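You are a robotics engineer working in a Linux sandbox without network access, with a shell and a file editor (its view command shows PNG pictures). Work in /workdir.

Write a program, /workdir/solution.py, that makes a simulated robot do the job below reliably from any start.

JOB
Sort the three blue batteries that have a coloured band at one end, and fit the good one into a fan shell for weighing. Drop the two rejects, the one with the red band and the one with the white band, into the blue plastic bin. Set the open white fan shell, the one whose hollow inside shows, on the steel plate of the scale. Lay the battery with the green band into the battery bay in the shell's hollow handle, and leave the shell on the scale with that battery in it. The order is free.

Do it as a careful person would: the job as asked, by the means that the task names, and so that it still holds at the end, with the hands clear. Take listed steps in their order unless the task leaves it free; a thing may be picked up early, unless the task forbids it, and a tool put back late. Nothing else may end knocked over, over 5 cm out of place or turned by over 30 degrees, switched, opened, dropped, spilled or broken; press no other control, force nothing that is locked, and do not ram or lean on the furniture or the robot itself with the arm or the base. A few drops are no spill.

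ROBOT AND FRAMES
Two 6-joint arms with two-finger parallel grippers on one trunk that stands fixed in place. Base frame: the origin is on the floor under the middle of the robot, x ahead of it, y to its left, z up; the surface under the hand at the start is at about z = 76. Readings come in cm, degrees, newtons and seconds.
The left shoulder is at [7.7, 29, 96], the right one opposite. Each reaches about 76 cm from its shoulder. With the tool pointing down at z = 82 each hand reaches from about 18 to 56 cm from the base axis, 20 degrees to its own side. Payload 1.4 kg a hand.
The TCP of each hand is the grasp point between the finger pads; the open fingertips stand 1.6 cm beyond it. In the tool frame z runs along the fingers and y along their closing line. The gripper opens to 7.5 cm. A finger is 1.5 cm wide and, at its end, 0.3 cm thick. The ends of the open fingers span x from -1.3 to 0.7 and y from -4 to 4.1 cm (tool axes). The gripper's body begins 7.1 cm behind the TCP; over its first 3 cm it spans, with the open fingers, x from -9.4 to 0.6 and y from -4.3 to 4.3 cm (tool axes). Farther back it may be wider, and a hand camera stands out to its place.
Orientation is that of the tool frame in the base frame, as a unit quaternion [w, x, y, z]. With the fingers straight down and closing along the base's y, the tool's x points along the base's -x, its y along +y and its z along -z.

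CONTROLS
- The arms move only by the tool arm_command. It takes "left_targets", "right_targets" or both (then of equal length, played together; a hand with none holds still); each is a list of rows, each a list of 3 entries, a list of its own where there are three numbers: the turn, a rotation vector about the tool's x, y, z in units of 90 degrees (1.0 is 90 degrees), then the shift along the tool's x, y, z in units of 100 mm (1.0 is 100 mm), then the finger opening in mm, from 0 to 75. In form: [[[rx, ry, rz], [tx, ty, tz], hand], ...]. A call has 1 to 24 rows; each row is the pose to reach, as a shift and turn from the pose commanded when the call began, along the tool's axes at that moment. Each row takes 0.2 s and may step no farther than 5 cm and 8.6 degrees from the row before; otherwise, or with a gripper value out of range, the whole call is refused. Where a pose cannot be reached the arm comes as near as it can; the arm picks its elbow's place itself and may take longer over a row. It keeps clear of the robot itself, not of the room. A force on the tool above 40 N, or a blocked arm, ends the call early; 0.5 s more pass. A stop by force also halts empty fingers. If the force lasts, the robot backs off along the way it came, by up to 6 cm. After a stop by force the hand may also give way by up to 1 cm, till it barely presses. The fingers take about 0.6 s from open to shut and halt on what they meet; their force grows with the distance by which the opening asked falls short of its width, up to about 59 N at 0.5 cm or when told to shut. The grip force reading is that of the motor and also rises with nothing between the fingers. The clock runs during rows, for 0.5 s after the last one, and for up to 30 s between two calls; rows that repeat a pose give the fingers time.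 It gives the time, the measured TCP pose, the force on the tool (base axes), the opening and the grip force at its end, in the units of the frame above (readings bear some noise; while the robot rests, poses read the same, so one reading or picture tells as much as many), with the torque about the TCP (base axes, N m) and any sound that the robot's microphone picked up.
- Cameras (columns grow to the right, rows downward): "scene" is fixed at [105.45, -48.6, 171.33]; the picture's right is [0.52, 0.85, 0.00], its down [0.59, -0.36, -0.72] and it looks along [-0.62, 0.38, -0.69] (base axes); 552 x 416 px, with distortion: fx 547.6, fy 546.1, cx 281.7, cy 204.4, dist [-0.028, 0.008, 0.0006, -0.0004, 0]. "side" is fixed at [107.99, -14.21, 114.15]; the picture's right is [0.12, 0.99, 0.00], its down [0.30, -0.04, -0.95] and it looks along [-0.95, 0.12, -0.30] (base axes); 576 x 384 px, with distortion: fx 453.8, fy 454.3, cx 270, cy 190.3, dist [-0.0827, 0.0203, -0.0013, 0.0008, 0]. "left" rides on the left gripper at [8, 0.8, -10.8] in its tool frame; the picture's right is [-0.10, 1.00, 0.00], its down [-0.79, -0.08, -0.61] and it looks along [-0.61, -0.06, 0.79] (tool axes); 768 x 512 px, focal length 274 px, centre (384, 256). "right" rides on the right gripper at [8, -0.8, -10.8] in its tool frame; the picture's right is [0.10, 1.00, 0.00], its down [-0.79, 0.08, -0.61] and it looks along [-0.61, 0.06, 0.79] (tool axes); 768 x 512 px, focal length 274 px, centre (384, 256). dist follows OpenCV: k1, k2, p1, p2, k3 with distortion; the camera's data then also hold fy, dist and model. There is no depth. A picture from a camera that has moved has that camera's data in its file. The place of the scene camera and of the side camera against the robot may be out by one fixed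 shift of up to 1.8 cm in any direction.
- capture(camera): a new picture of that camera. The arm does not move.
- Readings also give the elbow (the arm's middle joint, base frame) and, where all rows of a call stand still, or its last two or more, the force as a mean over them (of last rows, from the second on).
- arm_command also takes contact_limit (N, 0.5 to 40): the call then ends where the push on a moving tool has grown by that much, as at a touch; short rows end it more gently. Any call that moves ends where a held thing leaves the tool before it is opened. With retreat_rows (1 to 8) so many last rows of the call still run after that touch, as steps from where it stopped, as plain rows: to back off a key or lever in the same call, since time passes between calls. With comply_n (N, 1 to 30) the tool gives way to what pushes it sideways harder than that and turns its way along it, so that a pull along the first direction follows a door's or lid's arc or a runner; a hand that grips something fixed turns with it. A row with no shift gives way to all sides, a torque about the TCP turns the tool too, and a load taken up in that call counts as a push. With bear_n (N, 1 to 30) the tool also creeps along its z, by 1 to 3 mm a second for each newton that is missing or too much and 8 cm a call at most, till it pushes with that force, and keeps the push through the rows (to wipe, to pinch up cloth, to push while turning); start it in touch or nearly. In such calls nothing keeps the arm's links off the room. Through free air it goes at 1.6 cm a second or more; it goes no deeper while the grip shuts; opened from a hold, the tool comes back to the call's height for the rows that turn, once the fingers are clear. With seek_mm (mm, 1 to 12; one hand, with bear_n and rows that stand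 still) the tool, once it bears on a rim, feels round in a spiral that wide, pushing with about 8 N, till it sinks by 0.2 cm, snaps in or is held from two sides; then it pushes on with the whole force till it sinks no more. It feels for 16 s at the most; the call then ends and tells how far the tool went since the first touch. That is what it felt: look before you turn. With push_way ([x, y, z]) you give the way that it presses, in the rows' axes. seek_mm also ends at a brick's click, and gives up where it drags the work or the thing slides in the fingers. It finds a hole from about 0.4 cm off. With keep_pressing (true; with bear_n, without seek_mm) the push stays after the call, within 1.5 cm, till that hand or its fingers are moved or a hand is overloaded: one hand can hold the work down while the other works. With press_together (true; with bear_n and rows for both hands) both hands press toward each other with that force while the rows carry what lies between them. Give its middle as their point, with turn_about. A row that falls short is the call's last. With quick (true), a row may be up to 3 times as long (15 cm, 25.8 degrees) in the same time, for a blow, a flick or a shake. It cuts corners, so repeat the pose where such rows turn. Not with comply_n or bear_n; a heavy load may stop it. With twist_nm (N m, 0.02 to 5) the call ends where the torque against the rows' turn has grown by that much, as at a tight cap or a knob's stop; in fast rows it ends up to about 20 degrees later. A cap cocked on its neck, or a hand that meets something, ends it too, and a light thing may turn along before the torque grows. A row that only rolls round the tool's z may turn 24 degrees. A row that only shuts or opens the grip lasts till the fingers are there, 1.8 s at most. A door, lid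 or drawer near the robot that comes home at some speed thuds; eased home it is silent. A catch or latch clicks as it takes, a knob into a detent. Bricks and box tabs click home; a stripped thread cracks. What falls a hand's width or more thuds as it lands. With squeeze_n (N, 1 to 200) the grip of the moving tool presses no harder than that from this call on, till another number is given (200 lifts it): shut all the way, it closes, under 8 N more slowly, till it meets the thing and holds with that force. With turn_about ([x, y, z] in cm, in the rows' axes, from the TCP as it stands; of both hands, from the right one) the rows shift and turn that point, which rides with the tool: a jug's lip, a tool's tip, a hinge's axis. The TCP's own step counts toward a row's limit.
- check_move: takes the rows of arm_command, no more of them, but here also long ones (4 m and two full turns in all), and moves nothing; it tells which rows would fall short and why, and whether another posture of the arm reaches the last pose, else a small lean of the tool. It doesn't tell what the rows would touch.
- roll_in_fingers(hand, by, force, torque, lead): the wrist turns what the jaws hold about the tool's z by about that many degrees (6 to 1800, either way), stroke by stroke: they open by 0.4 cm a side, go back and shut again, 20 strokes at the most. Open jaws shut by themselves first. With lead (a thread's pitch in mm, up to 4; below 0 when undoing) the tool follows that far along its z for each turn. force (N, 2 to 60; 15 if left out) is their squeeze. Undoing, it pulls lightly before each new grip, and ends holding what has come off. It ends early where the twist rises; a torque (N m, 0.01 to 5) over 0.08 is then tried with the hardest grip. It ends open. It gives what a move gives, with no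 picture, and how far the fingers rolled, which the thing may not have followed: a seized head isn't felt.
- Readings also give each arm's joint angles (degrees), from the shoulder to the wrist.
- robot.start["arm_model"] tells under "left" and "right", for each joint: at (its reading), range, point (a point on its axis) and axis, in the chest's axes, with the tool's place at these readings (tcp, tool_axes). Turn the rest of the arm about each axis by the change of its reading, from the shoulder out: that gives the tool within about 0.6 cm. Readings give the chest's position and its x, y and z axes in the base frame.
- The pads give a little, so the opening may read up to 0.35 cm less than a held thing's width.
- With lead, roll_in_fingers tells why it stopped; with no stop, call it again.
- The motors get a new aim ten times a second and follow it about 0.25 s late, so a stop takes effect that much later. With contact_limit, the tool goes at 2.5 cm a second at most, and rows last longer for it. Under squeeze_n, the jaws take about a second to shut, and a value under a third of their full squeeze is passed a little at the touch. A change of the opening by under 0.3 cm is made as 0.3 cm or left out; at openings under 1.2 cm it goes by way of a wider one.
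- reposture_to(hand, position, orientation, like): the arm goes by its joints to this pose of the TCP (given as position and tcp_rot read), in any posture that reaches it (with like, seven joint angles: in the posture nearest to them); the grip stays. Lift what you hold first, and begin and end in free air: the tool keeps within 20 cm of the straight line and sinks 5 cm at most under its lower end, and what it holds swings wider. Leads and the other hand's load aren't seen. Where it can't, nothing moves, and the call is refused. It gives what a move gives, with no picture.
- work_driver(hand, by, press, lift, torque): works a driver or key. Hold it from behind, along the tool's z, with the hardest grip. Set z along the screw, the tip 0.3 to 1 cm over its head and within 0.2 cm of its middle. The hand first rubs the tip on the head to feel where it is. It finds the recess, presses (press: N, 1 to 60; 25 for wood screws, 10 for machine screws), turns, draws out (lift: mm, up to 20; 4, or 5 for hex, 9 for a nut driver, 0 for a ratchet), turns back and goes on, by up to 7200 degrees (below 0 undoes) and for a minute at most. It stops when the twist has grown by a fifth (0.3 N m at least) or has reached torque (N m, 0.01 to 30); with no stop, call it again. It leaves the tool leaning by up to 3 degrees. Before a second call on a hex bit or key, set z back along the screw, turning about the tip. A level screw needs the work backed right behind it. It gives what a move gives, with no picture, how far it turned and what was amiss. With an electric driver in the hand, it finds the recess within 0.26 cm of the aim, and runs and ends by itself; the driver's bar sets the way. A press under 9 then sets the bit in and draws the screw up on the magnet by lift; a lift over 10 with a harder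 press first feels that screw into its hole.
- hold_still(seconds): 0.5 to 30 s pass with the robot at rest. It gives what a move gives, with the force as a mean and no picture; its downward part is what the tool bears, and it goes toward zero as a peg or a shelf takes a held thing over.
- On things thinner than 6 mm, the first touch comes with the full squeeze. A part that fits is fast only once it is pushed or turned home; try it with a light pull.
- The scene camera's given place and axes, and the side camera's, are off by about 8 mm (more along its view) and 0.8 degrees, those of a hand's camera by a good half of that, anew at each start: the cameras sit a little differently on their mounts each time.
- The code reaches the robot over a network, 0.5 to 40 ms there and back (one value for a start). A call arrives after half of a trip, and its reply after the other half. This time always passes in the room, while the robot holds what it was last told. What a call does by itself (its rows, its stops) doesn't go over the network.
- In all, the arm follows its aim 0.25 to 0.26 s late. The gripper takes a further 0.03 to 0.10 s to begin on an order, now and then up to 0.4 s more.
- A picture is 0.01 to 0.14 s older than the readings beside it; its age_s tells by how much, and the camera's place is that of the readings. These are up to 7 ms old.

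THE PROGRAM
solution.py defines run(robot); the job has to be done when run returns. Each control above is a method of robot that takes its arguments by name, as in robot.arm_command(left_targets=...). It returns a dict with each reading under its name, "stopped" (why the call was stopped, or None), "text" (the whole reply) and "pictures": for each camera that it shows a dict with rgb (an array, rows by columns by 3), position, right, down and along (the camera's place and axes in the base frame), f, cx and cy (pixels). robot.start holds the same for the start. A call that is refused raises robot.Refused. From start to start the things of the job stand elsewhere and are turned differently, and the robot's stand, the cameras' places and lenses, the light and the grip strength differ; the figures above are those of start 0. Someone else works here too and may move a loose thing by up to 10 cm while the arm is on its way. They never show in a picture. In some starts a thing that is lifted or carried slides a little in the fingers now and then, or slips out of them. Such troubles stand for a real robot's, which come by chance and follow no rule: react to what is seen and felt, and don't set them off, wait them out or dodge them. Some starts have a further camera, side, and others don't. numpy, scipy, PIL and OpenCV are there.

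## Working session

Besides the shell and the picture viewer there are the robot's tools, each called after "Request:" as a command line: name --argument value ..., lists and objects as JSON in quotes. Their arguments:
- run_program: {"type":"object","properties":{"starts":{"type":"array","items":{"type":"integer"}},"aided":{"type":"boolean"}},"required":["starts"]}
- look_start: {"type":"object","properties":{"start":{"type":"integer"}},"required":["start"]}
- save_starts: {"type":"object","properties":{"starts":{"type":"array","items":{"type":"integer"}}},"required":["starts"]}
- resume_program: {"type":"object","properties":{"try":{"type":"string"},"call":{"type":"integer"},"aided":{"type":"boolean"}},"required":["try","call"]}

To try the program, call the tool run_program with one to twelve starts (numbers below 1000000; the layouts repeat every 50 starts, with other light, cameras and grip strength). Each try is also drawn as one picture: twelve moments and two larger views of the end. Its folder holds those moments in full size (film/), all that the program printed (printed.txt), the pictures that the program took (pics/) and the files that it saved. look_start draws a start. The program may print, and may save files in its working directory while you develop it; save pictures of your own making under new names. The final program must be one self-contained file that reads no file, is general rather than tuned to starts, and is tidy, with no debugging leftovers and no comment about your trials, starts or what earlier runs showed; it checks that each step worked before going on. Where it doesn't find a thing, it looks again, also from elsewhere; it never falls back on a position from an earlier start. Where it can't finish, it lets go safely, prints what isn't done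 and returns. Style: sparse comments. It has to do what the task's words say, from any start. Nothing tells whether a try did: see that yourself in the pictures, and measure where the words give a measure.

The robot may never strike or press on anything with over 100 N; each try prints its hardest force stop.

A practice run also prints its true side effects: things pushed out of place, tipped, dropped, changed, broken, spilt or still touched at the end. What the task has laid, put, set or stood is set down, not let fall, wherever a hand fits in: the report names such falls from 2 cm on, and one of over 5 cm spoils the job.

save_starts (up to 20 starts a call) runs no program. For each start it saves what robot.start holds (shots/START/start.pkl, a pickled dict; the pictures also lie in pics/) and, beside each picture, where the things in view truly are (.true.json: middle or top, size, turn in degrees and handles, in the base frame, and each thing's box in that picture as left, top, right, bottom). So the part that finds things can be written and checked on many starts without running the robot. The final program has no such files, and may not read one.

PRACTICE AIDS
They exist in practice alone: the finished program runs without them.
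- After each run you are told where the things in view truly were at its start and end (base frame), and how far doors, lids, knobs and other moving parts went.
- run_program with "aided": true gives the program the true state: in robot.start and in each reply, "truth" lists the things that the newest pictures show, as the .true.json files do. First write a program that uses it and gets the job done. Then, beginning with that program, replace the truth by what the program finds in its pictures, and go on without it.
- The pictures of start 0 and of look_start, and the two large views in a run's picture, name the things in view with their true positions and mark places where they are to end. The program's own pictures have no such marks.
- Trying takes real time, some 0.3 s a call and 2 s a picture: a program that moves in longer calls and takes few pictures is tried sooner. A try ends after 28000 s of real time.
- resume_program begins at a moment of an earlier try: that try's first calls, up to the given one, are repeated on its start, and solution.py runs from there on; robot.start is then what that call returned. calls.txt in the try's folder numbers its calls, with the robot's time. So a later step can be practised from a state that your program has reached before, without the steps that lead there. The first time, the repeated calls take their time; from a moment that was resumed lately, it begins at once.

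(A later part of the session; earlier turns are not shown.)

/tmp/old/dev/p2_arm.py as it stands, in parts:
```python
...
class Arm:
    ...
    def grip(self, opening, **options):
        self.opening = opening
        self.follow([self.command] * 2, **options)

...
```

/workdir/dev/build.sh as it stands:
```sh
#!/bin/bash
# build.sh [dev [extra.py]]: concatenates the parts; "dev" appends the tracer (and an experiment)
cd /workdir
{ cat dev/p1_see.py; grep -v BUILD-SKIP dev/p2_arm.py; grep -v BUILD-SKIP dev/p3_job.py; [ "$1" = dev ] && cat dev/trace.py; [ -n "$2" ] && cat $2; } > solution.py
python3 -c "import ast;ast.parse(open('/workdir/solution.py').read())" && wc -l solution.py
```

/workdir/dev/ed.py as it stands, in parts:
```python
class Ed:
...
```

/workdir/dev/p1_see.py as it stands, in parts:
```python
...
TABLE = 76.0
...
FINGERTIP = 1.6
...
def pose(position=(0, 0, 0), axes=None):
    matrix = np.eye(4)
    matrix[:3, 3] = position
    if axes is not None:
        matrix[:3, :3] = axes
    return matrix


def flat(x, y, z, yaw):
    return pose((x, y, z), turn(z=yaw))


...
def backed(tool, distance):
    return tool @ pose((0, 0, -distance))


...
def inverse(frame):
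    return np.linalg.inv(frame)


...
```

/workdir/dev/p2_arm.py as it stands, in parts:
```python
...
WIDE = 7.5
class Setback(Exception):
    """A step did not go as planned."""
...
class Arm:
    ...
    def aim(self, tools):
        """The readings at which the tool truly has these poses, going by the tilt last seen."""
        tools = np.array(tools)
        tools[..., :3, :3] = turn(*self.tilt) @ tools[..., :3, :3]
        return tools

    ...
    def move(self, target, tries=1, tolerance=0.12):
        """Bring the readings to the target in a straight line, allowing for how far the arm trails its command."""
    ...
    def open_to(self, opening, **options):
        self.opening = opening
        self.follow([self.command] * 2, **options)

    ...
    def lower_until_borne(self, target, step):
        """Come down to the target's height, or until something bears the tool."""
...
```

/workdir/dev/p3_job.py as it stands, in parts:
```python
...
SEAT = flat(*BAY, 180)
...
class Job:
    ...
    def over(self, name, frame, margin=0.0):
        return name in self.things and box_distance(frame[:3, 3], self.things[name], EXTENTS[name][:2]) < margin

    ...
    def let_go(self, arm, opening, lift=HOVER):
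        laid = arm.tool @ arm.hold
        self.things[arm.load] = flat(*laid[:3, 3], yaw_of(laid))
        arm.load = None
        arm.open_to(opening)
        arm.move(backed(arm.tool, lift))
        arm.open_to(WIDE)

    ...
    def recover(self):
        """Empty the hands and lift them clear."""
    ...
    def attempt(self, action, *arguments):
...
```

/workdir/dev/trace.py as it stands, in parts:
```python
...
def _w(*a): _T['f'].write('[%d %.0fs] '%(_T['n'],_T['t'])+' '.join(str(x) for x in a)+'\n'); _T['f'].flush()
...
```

```bash
cd /workdir; cat dev/p1_see.py
```

```text
"""Bin the two rejected batteries, set the fan shell on the scale and lay the good battery in it.

Lengths are in cm and angles in degrees; a pose is a 4 x 4 matrix in the base frame.
"""
from collections import namedtuple
from itertools import product

import cv2
import numpy as np
from scipy.ndimage import gaussian_filter1d, map_coordinates
from scipy.spatial.transform import Rotation

TABLE = 76.0
BENCH = (14.0, 76.0, -48.0, 48.0)
COLOURS = ("red", "white", "green")

# Battery: origin in its middle, x toward the lead.
RADIUS, HALF_LENGTH, BAND = 0.9, 3.4, (-3.1, -2.05)

# Shell: origin under its middle, x toward the head.
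HUB = np.array([6.96, 0.56, 2.6])
RIM_WIRE_SIDE = np.array([(-9.4, -0.17, 1.77), (-8.5, 0.55, 1.86), (-7.5, 1.21, 1.97), (-6.0, 1.96, 2.14),
                          (-5.0, 2.29, 2.25), (-4.0, 2.49, 2.31), (-2.5, 2.64, 2.36), (-1.0, 2.77, 2.4),
                          (1.5, 2.99, 2.48), (3.7, 3.11, 2.53)])
RIM_PLAIN_SIDE = np.array([(-0.4, -1.65, 2.39), (-2.5, -1.44, 2.33), (-4.0, -1.31, 2.28), (-5.0, -1.32, 2.22),
                           (-6.0, -1.45, 2.11), (-7.5, -1.91, 1.94), (-8.5, -2.35, 1.85), (-9.4, -2.86, 1.75)])
COVER_EDGE = np.array([(3.83, 3.0, 2.6), (3.44, 0.5, 2.6), (3.06, -0.5, 2.6), (2.1, -1.05, 2.6), (0.8, -1.39, 2.6)])
BAY = np.array([-0.8, 0.6, 1.25])
RAIL_TOP = 1.18

# Scale: x away from the display. Bin: x along its length.
SCALE_SIZE, PAN_MIDDLE = np.array([22.0, 17.0, 1.8]), 1.8
BIN_SIZE = np.array([16.6, 12.2, 6.6])

# A finger's outline as the hand camera sees it, in the tool frame with y from its pad: up its back, down its far edge.
FINGER = np.array([(0.6, 2.6, -6.3), (0.67, 2.43, -5.37), (0.6, 0.77, -1.22), (0.62, 0.25, 1.5), (0.5, 0.13, 1.58),
                   (-0.4, 0.0, 1.5), (-1.7, 0.02, 0.3), (-4.96, 0.22, -3.5), (-7.5, 0.35, -6.3)])
FINGERTIP = 1.6


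def turn(x=0.0, y=0.0, z=0.0):
    return Rotation.from_rotvec([x, y, z], degrees=True).as_matrix()


def turn_between(a, b):
    return Rotation.from_matrix(a[:3, :3].T @ b[:3, :3]).as_rotvec(degrees=True)


def pose(position=(0, 0, 0), axes=None):
    matrix = np.eye(4)
    matrix[:3, 3] = position
    if axes is not None:
        matrix[:3, :3] = axes
    return matrix


def flat(x, y, z, yaw):
    return pose((x, y, z), turn(z=yaw))


def raised(frame, height):
    return pose((0, 0, height)) @ frame


def backed(tool, distance):
    return tool @ pose((0, 0, -distance))


def apply(frame, points):
    return np.asarray(points, float) @ frame[:3, :3].T + frame[:3, 3]


def carried(frames, points):
    return points @ frames[:, :3, :3].transpose(0, 2, 1) + frames[:, None, :3, 3]


def inverse(frame):
    return np.linalg.inv(frame)


def yaw_of(frame):
    return np.degrees(np.arctan2(frame[1, 0], frame[0, 0]))


def wrap(angle):
    return (angle + 180) % 360 - 180


def apart(a, b):
    return np.linalg.norm(a[:2, 3] - b[:2, 3])


def leans(frame):
    return frame[2, 2] < np.cos(np.radians(6))


def arc(centre, radius, start, end, count):
    angles = np.radians(np.linspace(start, end, count))
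    return np.asarray(centre) + radius * np.column_stack([np.cos(angles), np.sin(angles), 0 * angles])


def rounded_box(length, width, radius, z):
    corners = [(1, 1), (-1, 1), (-1, -1), (1, -1)]
    return np.vstack([arc((a * (length / 2 - radius), b * (width / 2 - radius), z), radius, 90 * i, 90 * i + 90, 4)
                      for i, (a, b) in enumerate(corners)])


def grid(xs, ys):
    return np.array(list(product(xs, ys)), float)


def on_finger(points, gap, side):
    return np.asarray(points) * (1, side, 1) + (0, side * gap / 2, 0)


class View:
    """One picture with its camera and its colour maps."""

    def __init__(self, picture, tool=None, gap=None):
        axes = np.column_stack([picture["right"], picture["down"], picture["along"]])
        self.camera = pose(picture["position"], Rotation.from_matrix(axes).as_matrix())
        self.tool, self.gap = tool, gap
        self.focal = np.array([picture["f"], picture.get("fy", picture["f"])])
        self.centre = np.array([picture["cx"], picture["cy"]])
        self.distortion = list(picture.get("dist", (0, 0)))[:2]
        rgb = cv2.GaussianBlur(picture["rgb"].astype(np.float32) / 255, (0, 0), 0.7)
        hue, saturation, value = cv2.split(cv2.cvtColor(rgb, cv2.COLOR_RGB2HSV))
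        mat = (hue > 155) & (hue < 188) & (saturation > 0.4) & (value > 0.15)
        if mat.sum() > 2000:
            _, green, blue = np.median(rgb[mat], axis=0)
            rgb = rgb * np.float32([0.45 / green, 0.45 / green, 0.41 / blue])
        hue, saturation, value = cv2.split(cv2.cvtColor(rgb, cv2.COLOR_RGB2HSV))
        red, green, blue = cv2.split(rgb)
        self.darkness = 1 - np.sqrt(value)
        self.brightness = rgb.min(axis=2)
        self.blueness = (blue - green) / (cv2.GaussianBlur(blue + green, (0, 0), 3) + 0.05)
        self.greenness = (green - blue) / (green + 0.05)
        self.greyness = np.minimum((red - green) / (red + green + 0.05), 0) + 1
        vivid = (saturation > 0.45) & (value > 0.15)
        self.masks = {
            "blue": vivid & (hue > 190) & (hue < 217),
            "bin": vivid & (hue > 214) & (hue < 250),
            "red": vivid & ((hue < 18) | (hue > 335)),
            "green": (saturation > 0.35) & (value > 0.12) & (hue > 85) & (hue < 153),
            "white": (saturation < 0.33) & (value > 0.45),
            "grey": saturation < 0.33,
            "mat": (saturation > 0.35) & (hue > 150) & (hue < 190),
        }
        self.hidden = np.zeros(value.shape, np.uint8)
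        self.found = {}

    def mount(self, shift):
        """Move a hand camera by this shift in the tool frame, and blank out the gripper."""
        self.camera = pose(self.tool[:3, :3] @ shift) @ self.camera
        for side in (-1, 1):
            self.hide(self.project(apply(self.tool, on_finger(FINGER, self.gap, side))))
        self.hide(self.project(apply(self.tool, [(0.6, -30, -6), (0.6, 30, -6), (0.6, 30, -16), (0.6, -30, -16)])))

    def batteries(self, z, colour):
        if z not in self.found:
            self.found[z] = find_batteries(self, z)
        return [guess for name, guess in self.found[z].items() if name == colour]

    def hide(self, outline):
        outline = np.rint(outline).astype(np.int32)
        cv2.fillPoly(self.hidden, [outline], 1)
        cv2.polylines(self.hidden, [outline], True, 1, 4)

    def hide_body(self, points):
        self.hide(cv2.convexHull(self.project(points).astype(np.float32))[:, 0])

    def project(self, points):
        local = apply(inverse(self.camera), points)
        xy = local[..., :2] / np.maximum(local[..., 2:], 0.5)
        r2 = np.minimum((xy ** 2).sum(axis=-1, keepdims=True), 2)
        return self.centre + self.focal * xy * (1 + self.distortion[0] * r2 + self.distortion[1] * r2 ** 2)

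    def sample(self, image, pixels, outside=0.0):
        return map_coordinates(np.asarray(image, np.float32), [pixels[..., 1], pixels[..., 0]], order=1, cval=outside)

    def visible(self, pixels):
        return self.sample(self.hidden, pixels, outside=1) < 0.01

    def pixels_per_cm(self, point):
        return self.focal[0] / max(apply(inverse(self.camera), point)[2], 1)


class Plan:
    """A view redrawn from straight above at one height, for trying shapes at many places and turns."""

    def __init__(self, view, z, step):
        self.view, self.z, self.step = view, z, step
        self.xs, self.ys = np.arange(*BENCH[:2], step), np.arange(*BENCH[2:], step)
        x, y = np.meshgrid(self.xs, self.ys, indexing="ij")
        self.pixels = view.project(np.dstack([x, y, np.full_like(x, z)]))
        self.seen = view.visible(self.pixels)

    def map(self, image):
        return self.view.sample(image, self.pixels) * self.seen

    def under(self, image, cells, yaws, shape):
        """Values of a map under a shape, indexed by cell, yaw and point of the shape."""
        turned = np.array([np.asarray(shape)[:, :2] @ turn(z=yaw)[:2, :2].T for yaw in yaws])
        offsets = np.rint(turned / self.step).astype(np.int32)
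        pad = np.abs(offsets).max()
        padded = np.pad(image, pad)
        stride = np.array([padded.shape[1], 1], np.int32)
        return padded.ravel()[((cells + pad) @ stride)[:, None, None] + offsets @ stride]

    def peaks(self, score, cells, yaws, least, spacing, count):
        """The best (x, y, yaw, score), no two nearer than spacing."""
        found, best = [], score.max(axis=1)
        while len(found) < count and len(best) and best.max() > least:
            i = best.argmax()
            found.append((self.xs[cells[i, 0]], self.ys[cells[i, 1]], yaws[score[i].argmax()], best[i]))
            best[np.linalg.norm(cells - cells[i], axis=1) * self.step < spacing] = -1
        return found


def along_line(line, spacing=0.3):
    """Edge points of a level polyline that has the bright side on its left: place, tangent, way to the dark side."""
    lengths = np.r_[0, np.cumsum(np.linalg.norm(np.diff(line, axis=0), axis=1))]
    stations = np.linspace(0, lengths[-1], max(2, int(lengths[-1] / spacing) + 1))
    points = np.column_stack([np.interp(stations, lengths, column) for column in line.T])
    tangents = np.diff(points, axis=0)
    return np.stack([(points[1:] + points[:-1]) / 2, tangents, np.cross(tangents, (0, 0, 1))], axis=1)


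def shell_edges():
    lines = [RIM_WIRE_SIDE, COVER_EDGE, RIM_PLAIN_SIDE,
             np.vstack([(0.2, -1.85, 2.6), arc(HUB, 2.8, -90, 90, 19), (4.0, 3.28, 2.6)])]
    for start in (15, 105, 195, 285):
        vent = np.vstack([arc(HUB, 1.53, start + 60, start, 5), arc(HUB, 0.63, start, start + 60, 3)])
        lines.append(np.vstack([vent, vent[:1]]))
    return np.vstack([along_line(line) for line in lines])


SHELL_EDGES = shell_edges()


def battery_edges(view, frame):
    """The borders of the blue sleeve as this view sees them."""
    eye = apply(inverse(frame), view.camera[:3, 3])
    facing, limb = np.arctan2(eye[2], eye[1]), np.arccos(RADIUS / max(np.hypot(eye[1], eye[2]), 1))
    axis = np.array([1.0, 0, 0])
    radial = lambda angle: np.array([0, np.cos(angle), np.sin(angle)])
    edges = [(x * axis + RADIUS * radial(a), axis, radial(a))
             for a in (facing - limb, facing + limb) for x in np.linspace(BAND[1] + 0.25, HALF_LENGTH - 0.4, 14)]
    end_shows = eye[0] > HALF_LENGTH
    for a in facing + np.linspace(-0.9, 0.9, 9):
        edges.append((BAND[1] * axis + RADIUS * radial(a), radial(a + np.pi / 2), -axis))
        edges.append(((HALF_LENGTH - 0.03) * axis + (RADIUS - 0.03) * radial(a + np.pi * end_shows),
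                      radial(a + np.pi / 2), axis))
    return np.array(edges)


def around(line, centre, spacing):
    edges = along_line(line, spacing)
    edges[:, 2] = edges[:, 0] - centre
    return edges


def finger_edges(view, frame):
    return np.vstack([around(on_finger(FINGER[1:-1], view.gap, side), on_finger((-1, 0.2, -2), view.gap, side), 0.2)
                      for side in (-1, 1)])


def silhouette_edges(corners):
    """Edge finder for a convex body."""
    def edges(view, frame):
        order = cv2.convexHull(view.project(apply(frame, corners)).astype(np.float32), returnPoints=False).ravel()
        return around(corners[np.r_[order, order[0]]], corners.mean(axis=0), 0.6)
    return edges


SCALE_CORNERS = np.vstack([rounded_box(22, 17, 2, 1.8), rounded_box(21.6, 16.6, 2, 1.3)])
BIN_CORNERS = np.vstack([rounded_box(15.9, 12.4, 1, 6.6), rounded_box(15.9, 12.4, 1, 5.9), rounded_box(14, 10.4, 0.6, 0)])

# For each kind of thing: the map that falls off at its edges, the least step there, and its edge finder.
MODELS = {
    "fingers": ("darkness", 0.02, finger_edges),
    "battery": ("blueness", 0.025, battery_edges),
    "shell": ("brightness", 0.025, lambda view, frame: SHELL_EDGES),
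    "scale": ("greyness", 0.04, silhouette_edges(SCALE_CORNERS)),
    "bin": ("blueness", 0.04, silhouette_edges(BIN_CORNERS)),
}


def fit_edges(view, kind, place, spread, reach, start=0.0):
    """Fit the parameters of place(), which have this spread about zero, to the edges in the picture.

    Returns them with the share of the model in view and the share of that which lies on an edge.
    """
    feature, least, edges = MODELS[kind]
    spread = np.asarray(spread, float)
    x = np.zeros(len(spread)) + start
    for share in (1, 1, 0.6, 0.35, 0.2, 0, 0):
        frame = place(x)
        points, tangents, outward = edges(view, frame).transpose(1, 0, 2)
        pixels = view.project(apply(frame, points))
        normals = (view.project(apply(frame, points + 0.05 * tangents)) - pixels)[:, ::-1] * (1, -1)
        normals /= np.linalg.norm(normals, axis=1, keepdims=True) + 1e-9
        away = view.project(apply(frame, points + 0.05 * outward)) - pixels
        normals *= np.sign((normals * away).sum(axis=1, keepdims=True))
        span = max(share * reach * view.pixels_per_cm(frame[:3, 3]), 3)
        steps = np.arange(-span - 2, span + 2.01, 0.25)
        probes = pixels[:, None] + steps[:, None] * normals[:, None]
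        fall = -4 * gaussian_filter1d(view.sample(getattr(view, feature), probes), 2.5, axis=1, order=1, mode="nearest")
        clear = view.visible(probes)
        fall[cv2.dilate((~clear).astype(np.uint8), np.ones((1, 13))) > 0] = 0
        best = (fall * np.exp(-0.5 * (steps / span) ** 2)).argmax(axis=1)
        seen = clear[:, len(steps) // 2]
        hit = seen & (fall[np.arange(len(best)), best] > least)
        offsets = steps[best][hit]
        if hit.sum() < 8:
            return x, seen.mean(), 0.0
        slopes = np.column_stack([
            ((view.project(apply(place(x + 1e-3 * step), points[hit])) - pixels[hit]) * normals[hit]).sum(axis=1) * 1e3
            for step in np.eye(len(x))])
        change = np.zeros(len(x))
        for scale in (span, span / 2, span / 3, span / 3):
            weights = 1 / (1 + ((offsets - slopes @ change) / scale) ** 2) ** 2 / (span / 2.5) ** 2
            change = np.linalg.solve(slopes.T @ (weights[:, None] * slopes) + np.diag(spread ** -2),
                                     slopes.T @ (weights * offsets) - x / spread ** 2)
        x = x + change
    return x, seen.mean(), (np.abs(offsets) < 1.5).sum() / seen.sum()


class Sighting:
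    """A thing lying level, fitted together with the camera's tilt, or a leaning thing at the tilt given."""

    def __init__(self, view, kind, guess, tilt=(0, 0)):
        pivot = pose((guess if view.tool is None else view.tool)[:3, 3])
        if leans(guess):
            lying = lambda x: pose(x[:3]) @ guess @ pose(axes=turn(x[4], x[5], x[3]))
            tilt_of, start, spread = lambda x: tilt, 0, (3, 3, 0.6, 20, 10, 6)
        else:
            lying = lambda x: flat(*(guess[:3, 3] + x[:3]), yaw_of(guess) + x[3])
            tilt_of, start = lambda x: x[4:], np.r_[0, 0, 0, 0, tilt]
            spread = (3, 3, 0.4, 20, *[0.8 if view.tool is None else 3.0] * 2)
        place = lambda x: pivot @ pose(axes=turn(*tilt_of(x))) @ inverse(pivot) @ lying(x)
        x, self.shown, self.support = fit_edges(view, kind, place, spread, 2.5 if kind in ("scale", "bin") else 0.9, start)
        self.guess, self.pose, self.as_seen, self.tilt = guess, lying(x), place(x), tilt_of(x)
        self.merit = (self.support - 0.1 * leans(guess)) * self.shown ** 0.3


def fit_free(view, kind, guesses, spread):
    """The best pose near any of the guesses, with its share in view and its support."""
    fits = []
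    for guess in guesses:
        place = lambda x: guess @ pose(x[:3], turn(*x[3:]))
        x, shown, support = fit_edges(view, kind, place, spread, 0.7)
        fits.append((place(x), shown, support))
    return max(fits, key=lambda fit: fit[2] * fit[1] ** 0.3)


def battery_skin(view, frame, xs, angles):
    """Pixels on a battery's surface, by place along it and by angle from the side that faces the camera."""
    eye = apply(inverse(frame), view.camera[:3, 3])
    x, angle = np.meshgrid(xs, np.arctan2(eye[2], eye[1]) + np.radians(angles), indexing="ij")
    return view.project(apply(frame, np.dstack([x, RADIUS * np.cos(angle), RADIUS * np.sin(angle)])))


def shows_band(view, frame, colour):
    """Whether this band is at one end, and the battery stops at the other."""
    band = battery_skin(view, frame, (-2.8, -2.55, -2.3), np.linspace(-40, 40, 7))
    end_shows = apply(inverse(frame), view.camera[:3, 3])[0] > HALF_LENGTH
    beyond = battery_skin(view, frame, (3.8, 4.0, 4.2), np.linspace(-30, 30, 5) + 180 * end_shows)
    seen = view.visible(band)
    return (seen.sum() >= 4 and view.sample(view.masks["grey" if colour == "white" else colour], band[seen]).mean() > 0.3
            and view.sample(view.masks["blue"] | view.masks["green"] & (view.greenness > 0.2), beyond).mean() < 0.5)


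def leads_across(view, frame):
    """The places along a battery's sleeve where a lead lies on it."""
    xs = np.arange(BAND[1] + 1.0, HALF_LENGTH - 0.3, 0.05)
    pixels = battery_skin(view, frame, xs, np.linspace(-45, 45, 7))
    lead = (view.sample(view.greyness, pixels) > 0.7) & (view.sample(view.brightness, pixels) < 0.3) & view.visible(pixels)
    return xs[lead.any(axis=1)] if lead.any(axis=0).sum() >= 4 else []


def find_batteries(view, z=TABLE, in_bin=False):
    """Rough poses, by colour, of the blue bodies that have a band at one end."""
    plan = Plan(view, z + 1.5, 0.25)
    blue = plan.map(view.masks["blue"])
    cells, yaws = np.argwhere(cv2.blur(blue, (3, 3)) > 0.4), np.arange(0, 360, 10)
    mean = lambda image, shape: plan.under(image, cells, yaws, shape).mean(axis=2)
    body = mean(blue, grid((-1.5, -0.5, 0.5, 1.5, 2.6), (-0.4, 0, 0.4)))
    if not in_bin:
        body -= 0.7 * mean(blue, grid((-1, 1, 2.5), (-2.3, 2.3)))
    candidates = []
    for colour in COLOURS:
        band = plan.map(view.masks["grey"] & (view.brightness > 0.2) if in_bin and colour == "white" else view.masks[colour])
        score = mean(band, grid((-2.8, -2.4), (-0.45, 0, 0.45)))
        score -= 0.8 * mean(band, [(-4.4, -0.8), (-4.4, 0.8), (-2.6, -2), (-2.6, 2), (-3.8, -1.8), (-3.8, 1.8)])
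        candidates += [(peak, colour) for peak in plan.peaks(np.maximum(body, 0) * score, cells, yaws, 0.42, 3, 2)]
    found = {}
    for (x, y, yaw, _), colour in sorted(candidates, key=lambda candidate: -candidate[0][3]):
        guess = flat(x, y, z + RADIUS, yaw)
        if colour not in found and all(apart(guess, other) > 1.5 for other in found.values()):
            found[colour] = guess
    return found


def find_shell(view, z=TABLE):
    """Rough poses of a white head with dark vents that has a handle."""
    plan = Plan(view, z + 2.5, 0.2)
    bright = cv2.GaussianBlur(plan.map(view.brightness), (0, 0), 0.8)
    cells = np.argwhere(cv2.blur(plan.map(view.masks["white"]), (15, 15)) > 0.3)
    ring = np.sort(plan.under(bright, cells, [0], arc((0, 0, 0), 2.1, 0, 330, 12)), axis=2)[..., 2]
    vents = plan.under(bright, cells, [0], arc((0, 0, 0), 1.1, 0, 345, 24)).mean(axis=2)
    body = plan.map(~(view.masks["mat"] | view.masks["green"]) & (view.brightness > 0.12))
    middle = np.array([(-8.6, -0.9), (-7.5, -0.3), (-6, 0.3), (-4, 0.6), (-2, 0.6), (0, 0.6), (2, 0.6)]) - HUB[:2]
    inside = np.vstack([middle - (0, 1.1), middle, middle + (0, 1.1)])
    outside = np.vstack([middle - (0, 3.2), middle + (0, 3.2)])
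    hollow = np.array([(3.1, 2.3), (2.9, 1.3), (2.8, 0.3), (2.3, -0.5)]) - HUB[:2]
    rim, _, inward = np.vstack([along_line(line) for line in (RIM_WIRE_SIDE, COVER_EDGE, RIM_PLAIN_SIDE)]).transpose(1, 0, 2)
    inward = inward / np.linalg.norm(inward, axis=1, keepdims=True)
    yaws, guesses = np.arange(0, 360, 3), []
    for x, y, _, _ in plan.peaks((ring - vents) / (ring + 0.2), cells, [0], 0.1, 3, 3):
        cell = np.rint((np.array([[x, y]]) - BENCH[::2]) / plan.step).astype(int)
        mean = lambda image, shape: plan.under(image, cell, yaws, shape).mean(axis=2)[0]
        cover = mean(bright, hollow + (1.4, 0))
        score = 2 * mean(body, inside) - 0.7 * mean(body, outside) + (cover - mean(bright, hollow)) / (cover + 0.1)
        frames = np.array([flat(x, y, z, yaw) @ pose((-HUB[0], -HUB[1], 0)) for yaw in yaws])
        beside = lambda offset: view.sample(view.brightness, view.project(carried(frames, rim + offset * inward)))
        contrast = np.clip(np.max([beside(offset) for offset in (-0.3, -0.1, 0.1)], axis=0) - beside(0.6), -0.1, 0.2).mean(axis=1)
        guesses += [frames[i] for i in {gaussian_filter1d(merit, 1, mode="wrap").argmax() for merit in (score, contrast)}]
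    return guesses


def propped(frame):
    """Poses of a shell that is about there but leans on something."""
    level = flat(*frame[:2, 3], TABLE + 1.1, yaw_of(frame))
    return [level @ pose((0, y, 0), turn(x=roll) @ turn(y=pitch))
            for y, roll, pitch in product((-1.6, 0, 1.6), (-27, -12, 12, 27), (-7, 7))]


def find_box(view, mask, size, height, yaws):
    """Rough poses of a rectangle of one colour that stands on the mat."""
    plan = Plan(view, TABLE + height, 1.0)
    colour, mat = (plan.map(view.masks[name]) + 0.4 * ~plan.seen for name in (mask, "mat"))
    cells = np.argwhere(cv2.blur(colour, (7, 7)) > 0.45)
    inside = grid(np.linspace(-1, 1, 7), np.linspace(-1, 1, 5)) * (size[:2] / 2 - 1)
    margin = along_line(rounded_box(size[0] + 3, size[1] + 3, 2, 0)[np.r_[0:16, 0]], 3)[:, 0]
    score = plan.under(colour, cells, yaws, inside).mean(axis=2) + 0.6 * plan.under(mat, cells, yaws, margin).mean(axis=2)
    return [flat(x, y, TABLE, yaw) for x, y, yaw, _ in plan.peaks(score, cells, yaws, 0.85, 8, 1)]


def find_post(views):
    """The foot of the dark column that stands out most from what lies beside and before it."""
    spots = grid(np.arange(44, 76), np.arange(-60, 60))
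    feet = np.column_stack([spots, np.full(len(spots), TABLE)])
    columns = feet + np.arange(2, 30, 2)[:, None, None] * (0, 0, 1)
    score = np.zeros(len(spots))
    for view in views:
        def dark(points):
            pixels = view.project(points)
            return np.where(view.visible(pixels), view.sample(view.darkness, pixels), np.nan)
        ray = (feet - view.camera[:3, 3]) * (1, 1, 0)
        ray /= np.linalg.norm(ray, axis=1, keepdims=True)
        across = np.cross(ray, (0, 0, 1))
        beside = np.fmax(dark(columns - 5 * across), dark(columns + 5 * across))
        step = np.clip(np.minimum(dark(columns - across), dark(columns + across)) - beside, -0.15, 0.15)
        foot = np.mean([dark(feet + k * ray) - dark(feet - (k + 4) * ray) for k in (-1, 0, 1, 2)], axis=0)
        evidence = np.nansum(step, axis=0) / np.maximum(np.isfinite(step).sum(axis=0), 8)
        evidence += 0.5 * np.nan_to_num(np.clip(foot, -0.2, 0.2))
        score += evidence if view.tool is None else 0.7 * evidence
    return flat(*spots[score.argmax()], TABLE, 0)


def camera_shift(view):
    """How far a hand camera sits from its given place, judged by where it sees the fingers, or None."""
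    x, _, support = fit_edges(view, "fingers", lambda x: view.tool @ pose(x), (0.5, 0.5, 0.5), 1.2)
    return -x if support > 0.7 else None
```

```bash
cd /workdir; cat dev/trace.py dev/sum.py dev/tr.py dev/x_slip2.py; python3 dev/tr.py 020_start51 0 63 'sight bin' | head -30
```

```text
# ---- DEV TRACER ----
import pickle as _pk, time as _tm, traceback as _tb
_T={'n':0,'f':None,'truth':{},'log':[],'t':0,'ev':[]}
def _w(*a): _T['f'].write('[%d %.0fs] '%(_T['n'],_T['t'])+' '.join(str(x) for x in a)+'\n'); _T['f'].flush()
def _p(F): return '(%.2f %.2f %.2f y%.1f)'%(*F[:3,3],yaw_of(F))
def _r(v,d=2): return np.round(np.asarray(v,float),d).tolist()
class _Rob:
    def __init__(s,r): s.r=r; s.start=r.start; s.Refused=r.Refused; s._keep('start',{},r.start)
    def _keep(s,name,kw,o):
        for t in o.get('truth',[]): _T['truth'][t['name']]=t
        _T['t']=o.get('t',_T['t'])
        q={k:v for k,v in o.items() if k!='pictures'}; q['pictures']={c:{k:v for k,v in p.items() if k!='rgb'} for c,p in o.get('pictures',{}).items()}
        _T['log'].append((name,kw,q))
    def __getattr__(s,name):
        def f(**kw):
            o=getattr(s.r,name)(**kw); _T['n']+=1; s._keep(name,kw,o)
            if o.get('stopped'): _w('STOP',o['stopped'])
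            for l in o['text'].split('\n'):
                if 'out of reach' in l or 'sound' in l: _w('NOTE',l)
            return o
        return f
_TN={'red':'red-ringed battery','white':'white-ringed battery','green':'green-ringed battery','shell':'fan shell','bin':'parts bin','scale':'bench scale'}
def _tr(n):
    t=_T['truth'].get(_TN.get(n)); return '' if not t else 'TRUE %s y%s t%s'%(t['centre'],t['yaw'],t['tilt'])
def _wrap(cls,name,post=None,pre=None):
    g=getattr(cls,name)
    def f(s,*a,**k):
        if pre: pre(s,*a,**k)
        try: r=g(s,*a,**k)
        except Setback as e:
            if not getattr(e,'said',0): e.said=1; _w('SETBACK in',name,':',e)
            raise
        if post: post(r,s,*a,**k)
        return r
    setattr(cls,name,f)
def _sight(r,s,arm,name,*a,**k):
    _T['last']=r
    _w('  sight',name,_p(r.pose),'sh %.2f su %.2f'%(r.shown,r.support),'tilt',_r(r.tilt,1),'tool-in',_r(apply(inverse(r.pose),arm.tool[:3,3])),_tr(name))
    _T['ev'].append((_T['n'],arm.hand,kind_of(name),r.as_seen,np.median(arm.camera_shifts or [np.zeros(3)],axis=0),arm.tool,arm.gap))
_wrap(Job,'sight',_sight)
def _hold(r,s,arm,view,measure=True):
    if not measure: return
    _w('  hold',arm.load,_r(arm.hold[:3,3]),'x-axis',_r(arm.hold[:3,0]),'z',_r(arm.hold[:3,2]),'gap',arm.gap,'fit',_r(_T.get('ff',0)),_tr(arm.load))
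    _T['ev'].append((_T['n'],arm.hand,kind_of(arm.load),view.tool@arm.hold,np.median(arm.camera_shifts or [np.zeros(3)],axis=0),arm.tool,arm.gap))
_wrap(Job,'check_hold',_hold)
_ff=fit_free
def fit_free(*a):
    r=_ff(*a); _T['ff']=r[1:]; _T['fr']=r[0]; return r
def _ang(T):
    z=T[:3,2]; x=T[:3,0]; y=T[:3,1]; return 'lean %.0f side %.0f'%(np.degrees(np.arcsin(-x[2])),np.degrees(np.arcsin(y[2])))
_wrap(Job,'choose_grasp',lambda r,s,name,*a,**k:_w('grasp',name,r[0].hand,r[1].opening,_p(r[2]),_ang(r[2]),'at',_p(s.things[name])))
_wrap(Job,'travel',lambda r,s,arm,t,*a,**k:_w(' travel',arm.hand,_p(t),_ang(t),'off',_r(arm.tool[:3,3]-t[:3,3],1)))
_wrap(Job,'survey',lambda r,s,v,names,*a,**k:_w('survey',[(n,_p(s.things[n])) for n in names if n not in r],'missing',r))
_wrap(Arm,'move',lambda r,s,t,*a,**k:_w('   move',_p(t),'err',_r(s.tool[:3,3]-t[:3,3]),'trail',_r(s.command[:3,3]-s.tool[:3,3]),'F',_T['log'][-1][2].get(s.hand+'_force')))
_wrap(Arm,'open_to',lambda r,s,o,**k:_w('   grip',o,'gap',s.gap))
_wrap(Arm,'lower_until_borne',lambda r,s,t,*a,**k:_w('   borne',_r(s.tool[:3,3]-t[:3,3]),'trail',_r(s.command[:3,3]-s.tool[:3,3])))
for _n in ('bring','draw_out','discard','weigh','lay_in','put_aside','overview','recover','inspect'):
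    if hasattr(Job,_n): _wrap(Job,_n,pre=lambda s,*a,_n=_n,**k:_w('==',_n,*[x for x in a if isinstance(x,(str,list))]))
_wrap(Job,'binned',lambda r,s,v,n:_w('  binned',n,r,_p(s.things[n]) if r else '',_tr(n)))
_cs=Job.check_seat
def _seat(s,arm,c):
    try: _cs(s,arm,c)
    finally:
        if 'shell' in s.things:
            o=inverse(_T['last'].as_seen@SEAT)@_T['fr']; _w('  seat',_r(o[:3,3]),'x',_r(o[:3,0]),'fit',_r(_T['ff']),_tr(c))
Job.check_seat=_seat
_run=run
def run(robot):
    _T.update(n=0,f=open('trace.txt','w'),truth={},log=[],ev=[]); t0=_tm.process_time()
    rob=_Rob(robot)
    try: _run(rob)
    except Exception: _w(_tb.format_exc()); print(_tb.format_exc()[-400:])
    _T['truth0']={t['name']:t for t in robot.start.get('truth',[])}
    for n in _TN: _w('END',n,_tr(n))
    _w('cpu',_tm.process_time()-t0); _pk.dump((_T['log'],_T['ev']),open('log.pkl','wb'))
import sys,re,pickle,numpy as np
for run in sys.argv[1:]:
    L=open(run+'/trace.txt').read().split('\n'); out=[]
    for l in L:
        b=l[l.find(']')+2:].strip(); n=l[1:l.find(' ')]
        if b.startswith(('== discard','== weigh','== lay_in','== put_aside')): out.append(b[3:].replace('discard ','').replace('weigh ','').replace('lay_in ','').upper()+'@'+n)
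        elif b.startswith('SETBACK'): out.append('!'+n+' '+b.split(' : ')[1][:70])
        elif b.startswith('NOTE'): out.append('note@'+n)
        elif b.startswith('binned') and 'False' in b: out.append('unseen@'+n)
        elif b.startswith('seat'): out.append(b[:b.find(' x ')])
        elif 'Error' in l: out.append(l)
    print(run[5:],' '.join(out))
import sys,re
# tr.py RUN first last [pattern]
for l in open(f'runs/{sys.argv[1]}/trace.txt'):
    m=re.match(r'\[(\d+) ',l)
    if m and int(sys.argv[2])<=int(m[1])<=int(sys.argv[3]) and not re.search(r'travel.*\(29.00',l) and (len(sys.argv)<5 or re.search(sys.argv[4],l)): print(re.sub(r' +',' ',l.rstrip())[:190])

_follow=Arm.follow; _bring=Job.bring; _S={}
def _b(s,arm,place,*a,**k):
    if place==_S['place'] and not _S.get('done'): _S['job']=s
    return _bring(s,arm,place,*a,**k)
def _f(arm,poses,*a,**k):
    j=_S.pop('job',None)
    if not j: return _follow(arm,poses,*a,**k)
    _S['done']=1; place=_S['place']
    fine=[pose(p[:3,3]*(1-u)+q[:3,3]*u,p[:3,:3]@turn(*u*turn_between(p,q))) for p,q in zip(poses,poses[1:]) for u in (0,.33,.67)]
    d=[box_distance((p@arm.hold)[:3,3],j.things[place],EXTENTS[place][:2]) for p in fine]
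    i=next((i for i,x in enumerate(d) if x<_S['d']),len(d)-1)
    _follow(arm,fine[:i:3]+[fine[i]]); _w('SLIP at',round(d[i],1),_p(arm.tool@arm.hold))
    arm.open_to(min(arm.gap+1.5,WIDE)); arm.open_to(0)
    raise Setback('test release')
Job.bring=_b; Arm.follow=_f
_run0=_run
def _run(robot):
    rng=np.random.default_rng(int(abs(sum(robot.start['left_position'])*100+sum(robot.start['right_force'])*10)))
    _S.clear(); _S.update(**[dict(place='shell',d=rng.uniform(-1,6)),dict(place='bin',d=rng.uniform(-1,3))][rng.integers(2)]); print(_S)
    _run0(robot)
[16 30s] sight bin (46.26 31.99 77.06 y79.4) sh 0.74 su 0.90 tilt [-2.2, -6.1] tool-in [-7.78, -1.25, 10.32] TRUE [46.0, 31.9, 79.3] y169.0 t0
[18 33s] sight bin (46.40 32.54 77.81 y79.2) sh 0.86 su 0.85 tilt [-0.6, -5.8] tool-in [-1.46, 0.4, 11.21] TRUE [46.0, 31.9, 79.3] y169.0 t0
[50 76s] sight bin (46.89 32.23 77.43 y79.4) sh 0.76 su 1.00 tilt [0.0, 0.4] tool-in [0.04, 2.56, 13.76] TRUE [46.0, 31.9, 79.3] y169.0 t0
```

```bash
cd /workdir; python3 dev/tr.py 020_start51 0 66 | cut -c1-170; ls runs/020_start51
```

```text
[0 0s] survey [('scale', '(40.78 -26.42 76.00 y-0.6)'), ('bin', '(46.49 24.65 76.00 y78.9)'), ('red', '(47.95 10.09 76.90 y-48.2)'), ('white', '(35.85 10.78 76.90 y-171.1
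[0 0s] == discard red
[0 0s] grasp red left 3.5 (-0.08 -0.05 0.95 y179.7) lean 5 side 3 at (47.95 10.09 76.90 y-48.2)
[2 13s] travel left (46.98 10.39 86.80 y131.5) lean 5 side 3 off [-0.3, 0.2, 0.1]
[3 13s] sight red (47.72 6.50 77.56 y-47.7) sh 1.00 su 1.00 tilt [-4.4, -2.4] tool-in [-3.76, 2.02, 9.33] TRUE [47.6, 7.6, 76.9] y-47.0 t0
[3 13s] grasp red left 3.5 (-0.08 0.00 0.95 y180.0) lean 5 side 0 at (47.72 6.50 77.56 y-47.7)
[4 18s] move (47.37 6.98 81.46 y132.5) err [0.52, -0.14, 0.58] trail [-0.22, -0.1, -0.67] F [-1.0, 2.1, 1.6]
[5 18s] sight red (47.44 6.16 78.05 y-48.1) sh 1.00 su 1.00 tilt [-1.8, -1.0] tool-in [-0.2, 0.79, 3.99] TRUE [47.6, 7.6, 76.9] y-47.0 t0
[7 20s] move (47.37 6.24 79.19 y132.0) err [0.0, -0.09, -0.24] trail [-0.22, 0.11, -0.15] F [1.7, 0.3, -0.2]
[8 20s] sight red (47.19 6.13 77.74 y-47.9) sh 1.00 su 1.00 tilt [-1.5, -1.4] tool-in [0.11, 0.15, 1.21] TRUE [47.6, 7.6, 76.9] y-47.0 t0
[10 22s] move (47.13 6.19 78.69 y132.1) err [-0.07, -0.03, -0.05] trail [0.27, -0.23, 0.68] F [-1.3, 2.8, -0.2]
[11 22s] sight red (47.17 6.06 77.74 y-47.8) sh 1.00 su 1.00 tilt [-2.0, -1.8] tool-in [-0.14, -0.01, 0.9] TRUE [47.6, 7.6, 76.9] y-47.0 t0
[12 24s] grip 0 gap 1.74
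[13 25s] move (47.09 6.17 82.17 y131.8) err [0.04, 0.01, -0.22] trail [0.2, -0.25, 0.87] F [5.3, -3.8, -1.6]
[14 25s] hold red [-0.11, 0.02, 0.94] x-axis [-1.0, 0.01, 0.07] z [-0.07, -0.0, -1.0] gap 1.74 fit [0.52, 0.96] TRUE [47.6, 7.6, 80.1] y-47.0 t0
[14 25s] == bring bin
[15 30s] travel left (46.23 24.33 87.85 y-131.8) lean 19 side 0 off [-0.2, -0.2, -0.5]
[16 30s] sight bin (46.26 31.99 77.06 y79.4) sh 0.74 su 0.90 tilt [-2.2, -6.1] tool-in [-7.78, -1.25, 10.32] TRUE [46.0, 31.9, 79.3] y169.0 t0
[17 33s] travel left (45.99 31.57 88.86 y-84.7) lean 19 side -19 off [-0.3, -0.4, 0.2]
[18 33s] sight bin (46.40 32.54 77.81 y79.2) sh 0.86 su 0.85 tilt [-0.6, -5.8] tool-in [-1.46, 0.4, 11.21] TRUE [46.0, 31.9, 79.3] y169.0 t0
[19 34s] move (46.13 32.12 86.80 y-85.0) err [0.25, 0.16, 0.2] trail [0.02, 0.23, -0.36] F [-0.5, -0.8, 2.1]
[25 40s] borne [0.97, 0.22, 1.46] trail [-0.7, 0.17, -1.32]
[26 41s] grip 3.2 gap 3.25
[27 43s] move (42.89 28.23 90.69 y-83.9) err [-0.56, 0.09, -1.27] trail [0.2, 0.08, 0.61] F [-3.3, 1.5, -3.4]
[28 44s] grip 7.5 gap 7.48
[30 46s] binned red True (48.25 33.00 77.50 y100.0) TRUE [46.4, 32.1, 77.3] y100.0 t60
[30 46s] == discard white
[30 46s] grasp white left 3.5 (1.37 -0.00 0.98 y-0.0) lean 10 side 0 at (34.74 7.18 76.88 y-166.9)
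[32 56s] travel left (31.88 6.51 86.73 y-166.9) lean 10 side 0 off [-0.2, 0.1, 0.2]
[33 56s] sight white (35.10 6.89 77.26 y-168.6) sh 1.00 su 0.98 tilt [-0.2, -0.2] tool-in [3.39, -0.43, 9.69] TRUE [35.1, 9.6, 76.9] y-168.0 t0
[33 56s] grasp white left 3.5 (1.37 -0.00 0.98 y-0.0) lean 10 side 0 at (35.10 6.89 77.26 y-168.6)
[34 61s] move (33.24 6.53 81.19 y-168.6) err [0.25, -0.41, 0.2] trail [-0.06, 0.28, -0.42] F [-0.2, 1.3, 2.3]
[35 61s] sight white (34.77 7.38 77.48 y-168.8) sh 0.91 su 0.95 tilt [-0.4, 3.1] tool-in [1.5, 0.98, 3.91] TRUE [35.1, 9.6, 76.9] y-168.0 t0
[37 63s] move (33.40 7.11 78.66 y-168.9) err [0.01, 0.02, -0.06] trail [0.09, -0.0, -0.27] F [-2.9, 1.9, 0.5]
[38 63s] sight white (34.41 7.72 77.35 y-168.4) sh 1.00 su 0.98 tilt [-0.7, 3.1] tool-in [1.1, 0.38, 1.25] TRUE [35.1, 9.6, 76.9] y-168.0 t0
[40 65s] move (33.06 7.45 78.33 y-168.4) err [-0.0, 0.02, -0.25] trail [-0.01, 0.1, 0.2] F [3.0, -3.2, -0.1]
[41 65s] sight white (34.39 7.78 77.48 y-168.4) sh 1.00 su 0.98 tilt [-0.5, 2.5] tool-in [1.37, 0.04, 0.6] TRUE [35.1, 9.6, 76.9] y-168.0 t0
[43 67s] move (33.05 7.51 78.46 y-168.4) err [-0.05, -0.05, 0.04] trail [0.12, 0.06, 0.25] F [2.8, -2.6, -0.7]
[44 67s] sight white (34.33 7.65 77.57 y-168.6) sh 1.00 su 0.98 tilt [-0.6, 2.7] tool-in [1.34, -0.08, 0.93] TRUE [35.1, 9.6, 76.9] y-168.0 t0
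[45 69s] grip 0 gap 1.77
[46 70s] move (32.97 7.61 82.07 y-168.3) err [-0.1, 0.08, -0.37] trail [0.25, -0.17, 0.55] F [0.4, -0.1, -2.4]
[47 70s] hold white [-1.14, 0.0, 1.26] x-axis [0.98, 0.02, -0.18] z [-0.18, -0.0, -0.98] gap 1.77 fit [0.48, 0.95] TRUE [35.0, 9.9, 80.0] y-169.0 t2
[47 70s] == bring bin
[49 76s] travel left (44.32 33.10 90.87 y95.4) lean -17 side 1 off [0.1, -0.4, 0.3]
[50 76s] sight bin (46.89 32.23 77.43 y79.4) sh 0.76 su 1.00 tilt [0.0, 0.4] tool-in [0.04, 2.56, 13.76] TRUE [46.0, 31.9, 79.3] y169.0 t0
[51 78s] move (44.81 32.78 88.06 y95.6) err [0.03, 0.08, 0.03] trail [-0.09, 0.28, -0.35] F [-2.3, 0.6, 0.9]
[58 84s] borne [0.12, 0.04, 0.33] trail [-0.18, 0.32, -0.75]
[59 85s] grip 3.2 gap 3.13
[60 88s] move (45.14 29.20 92.40 y95.0) err [-0.26, 0.25, -1.51] trail [0.2, 0.08, 0.69] F [-5.1, 2.0, -1.9]
[61 89s] grip 7.5 gap 7.48
[63 90s] binned white True (46.75 31.75 77.50 y90.0) TRUE [44.6, 32.2, 77.3] y102.0 t30
[63 90s] == weigh shell
[63 90s] grasp shell right 7.5 (0.91 0.66 2.34 y0.5) lean -5 side 6 at (58.39 -18.27 76.00 y82.2)
[65 101s] travel right (56.83 -17.93 87.26 y82.7) lean -5 side 6 off [0.0, -0.4, 0.3]
[66 101s] sight shell (58.41 -18.47 75.80 y79.3) sh 1.00 su 0.93 tilt [0.8, -1.5] tool-in [-0.11, 1.58, 11.73] TRUE [58.5, -18.3, 77.3] y82.0 t0
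[66 101s] grasp shell right 7.5 (0.93 0.59 2.14 y0.3) lean -5 side 3 at (58.41 -18.47 75.80 y79.3)
calls.txt
film
film.png
log.pkl
pics
printed.txt
solution.py
trace.txt
```

```bash
cd /workdir/dev; cp p1_see.py p1_v4.bak; cp p2_arm.py p2_v4.bak; cp p3_job.py p3_v4.bak
cat > /tmp/e1.py <<'EOF'
from ed import Ed
e=Ed('p3_job.py')
e('''    def recover(self):
        """Empty the hands and lift them clear."""''','''    def recover(self, on_the_spot):
        """Empty the hands and lift them clear."""''')
e('''            if arm.load:
                held = arm.tool @ arm.hold
                if self.over("bin", held, 2):''','''            if arm.load and on_the_spot:
                arm.lower_until_borne(pose((0, 0, TABLE + FINGERTIP)), 0.8)
                self.let_go(arm, arm.grip.opening)
            if arm.load:
                held = arm.tool @ arm.hold
                if self.over("bin", held, 2):''')
e('''        except (Setback, self.robot.Refused) as setback:''','''        except Exception as setback:''')
e('''            elif not any(self.attempt(self.recover) for _ in range(3)):''','''            elif not any(self.attempt(self.recover, on_the_spot) for on_the_spot in (False, False, True, True)):''')
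EOF
python3 /tmp/e1.py 2>&1 || PYTHONPATH=. python3 /tmp/e1.py; cat ed.py; awk 'length>120{print FILENAME":"FNR": "length}' p1_see.py p2_arm.py p3_job.py; python3 -m pyflakes --version
```

```text
Traceback (most recent call last):
  File "/tmp/e1.py", line 1, in <module>
    from ed import Ed
ModuleNotFoundError: No module named 'ed'
class Ed:
    def __init__(s,f): s.f='/workdir/dev/'+f; s.s=open(s.f).read()
    def __call__(s,a,b=''):
        assert s.s.count(a)==1,(s.s.count(a),a[:80]); s.s=s.s.replace(a,b); open(s.f,'w').write(s.s)
    def between(s,a,z,b):
        assert s.s.count(a)==1,(s.s.count(a),a[:80]); i=s.s.index(a); j=s.s.index(z,i+len(a)); s.s=s.s[:i]+b+s.s[j:]; open(s.f,'w').write(s.s)
p1_see.py:277: 122
p1_see.py:342: 123
p1_see.py:370: 121
p1_see.py:378: 123
p1_see.py:393: 125
p1_see.py:417: 125
p1_see.py:427: 130
p1_see.py:428: 122
p1_see.py:446: 122
p2_arm.py:73: 123
p2_arm.py:78: 132
p2_arm.py:144: 122
p2_arm.py:148: 121
p3_job.py:123: 124
p3_job.py:186: 122
p3_job.py:188: 139
p3_job.py:244: 122
p3_job.py:292: 124
p3_job.py:461: 126
python3.13: No module named pyflakes
```

```bash
cd /workdir; cat > dev/x_slip3.py <<'EOF'

_bring=Job.bring; _S={}
def _b(s,arm,place,*a,**k):
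    r=_bring(s,arm,place,*a,**k)
    if place=='shell' and not _S.get('done'):
        _S['done']=1
        seen=r[0]
        arm.move(arm.aim(seen.pose@flat(_S['x'],_S['y'],_S['z'],0)@SEAT@flat(0,0,0,_S['yaw'])@inverse(arm.hold)),tries=2)
        _w('SLIP',_S)
        arm.open_to(min(arm.gap+1.0,WIDE)); arm.move(backed(arm.tool,3)); arm.open_to(0)
        raise Setback('test release')
    return r
Job.bring=_b
_run0=_run
def _run(robot):
    rng=np.random.default_rng(int(abs(sum(robot.start['left_position'])*100+sum(robot.start['right_force'])*10)))
    _S.clear(); _S.update(x=round(rng.uniform(-2,2),1),y=round(rng.uniform(-1.3,1.3),1),z=2.6,yaw=round(rng.uniform(-12,12))); print(_S)
    _run0(robot)
EOF
dev/build.sh dev dev/x_slip3.py
```

```text
1379 solution.py
```

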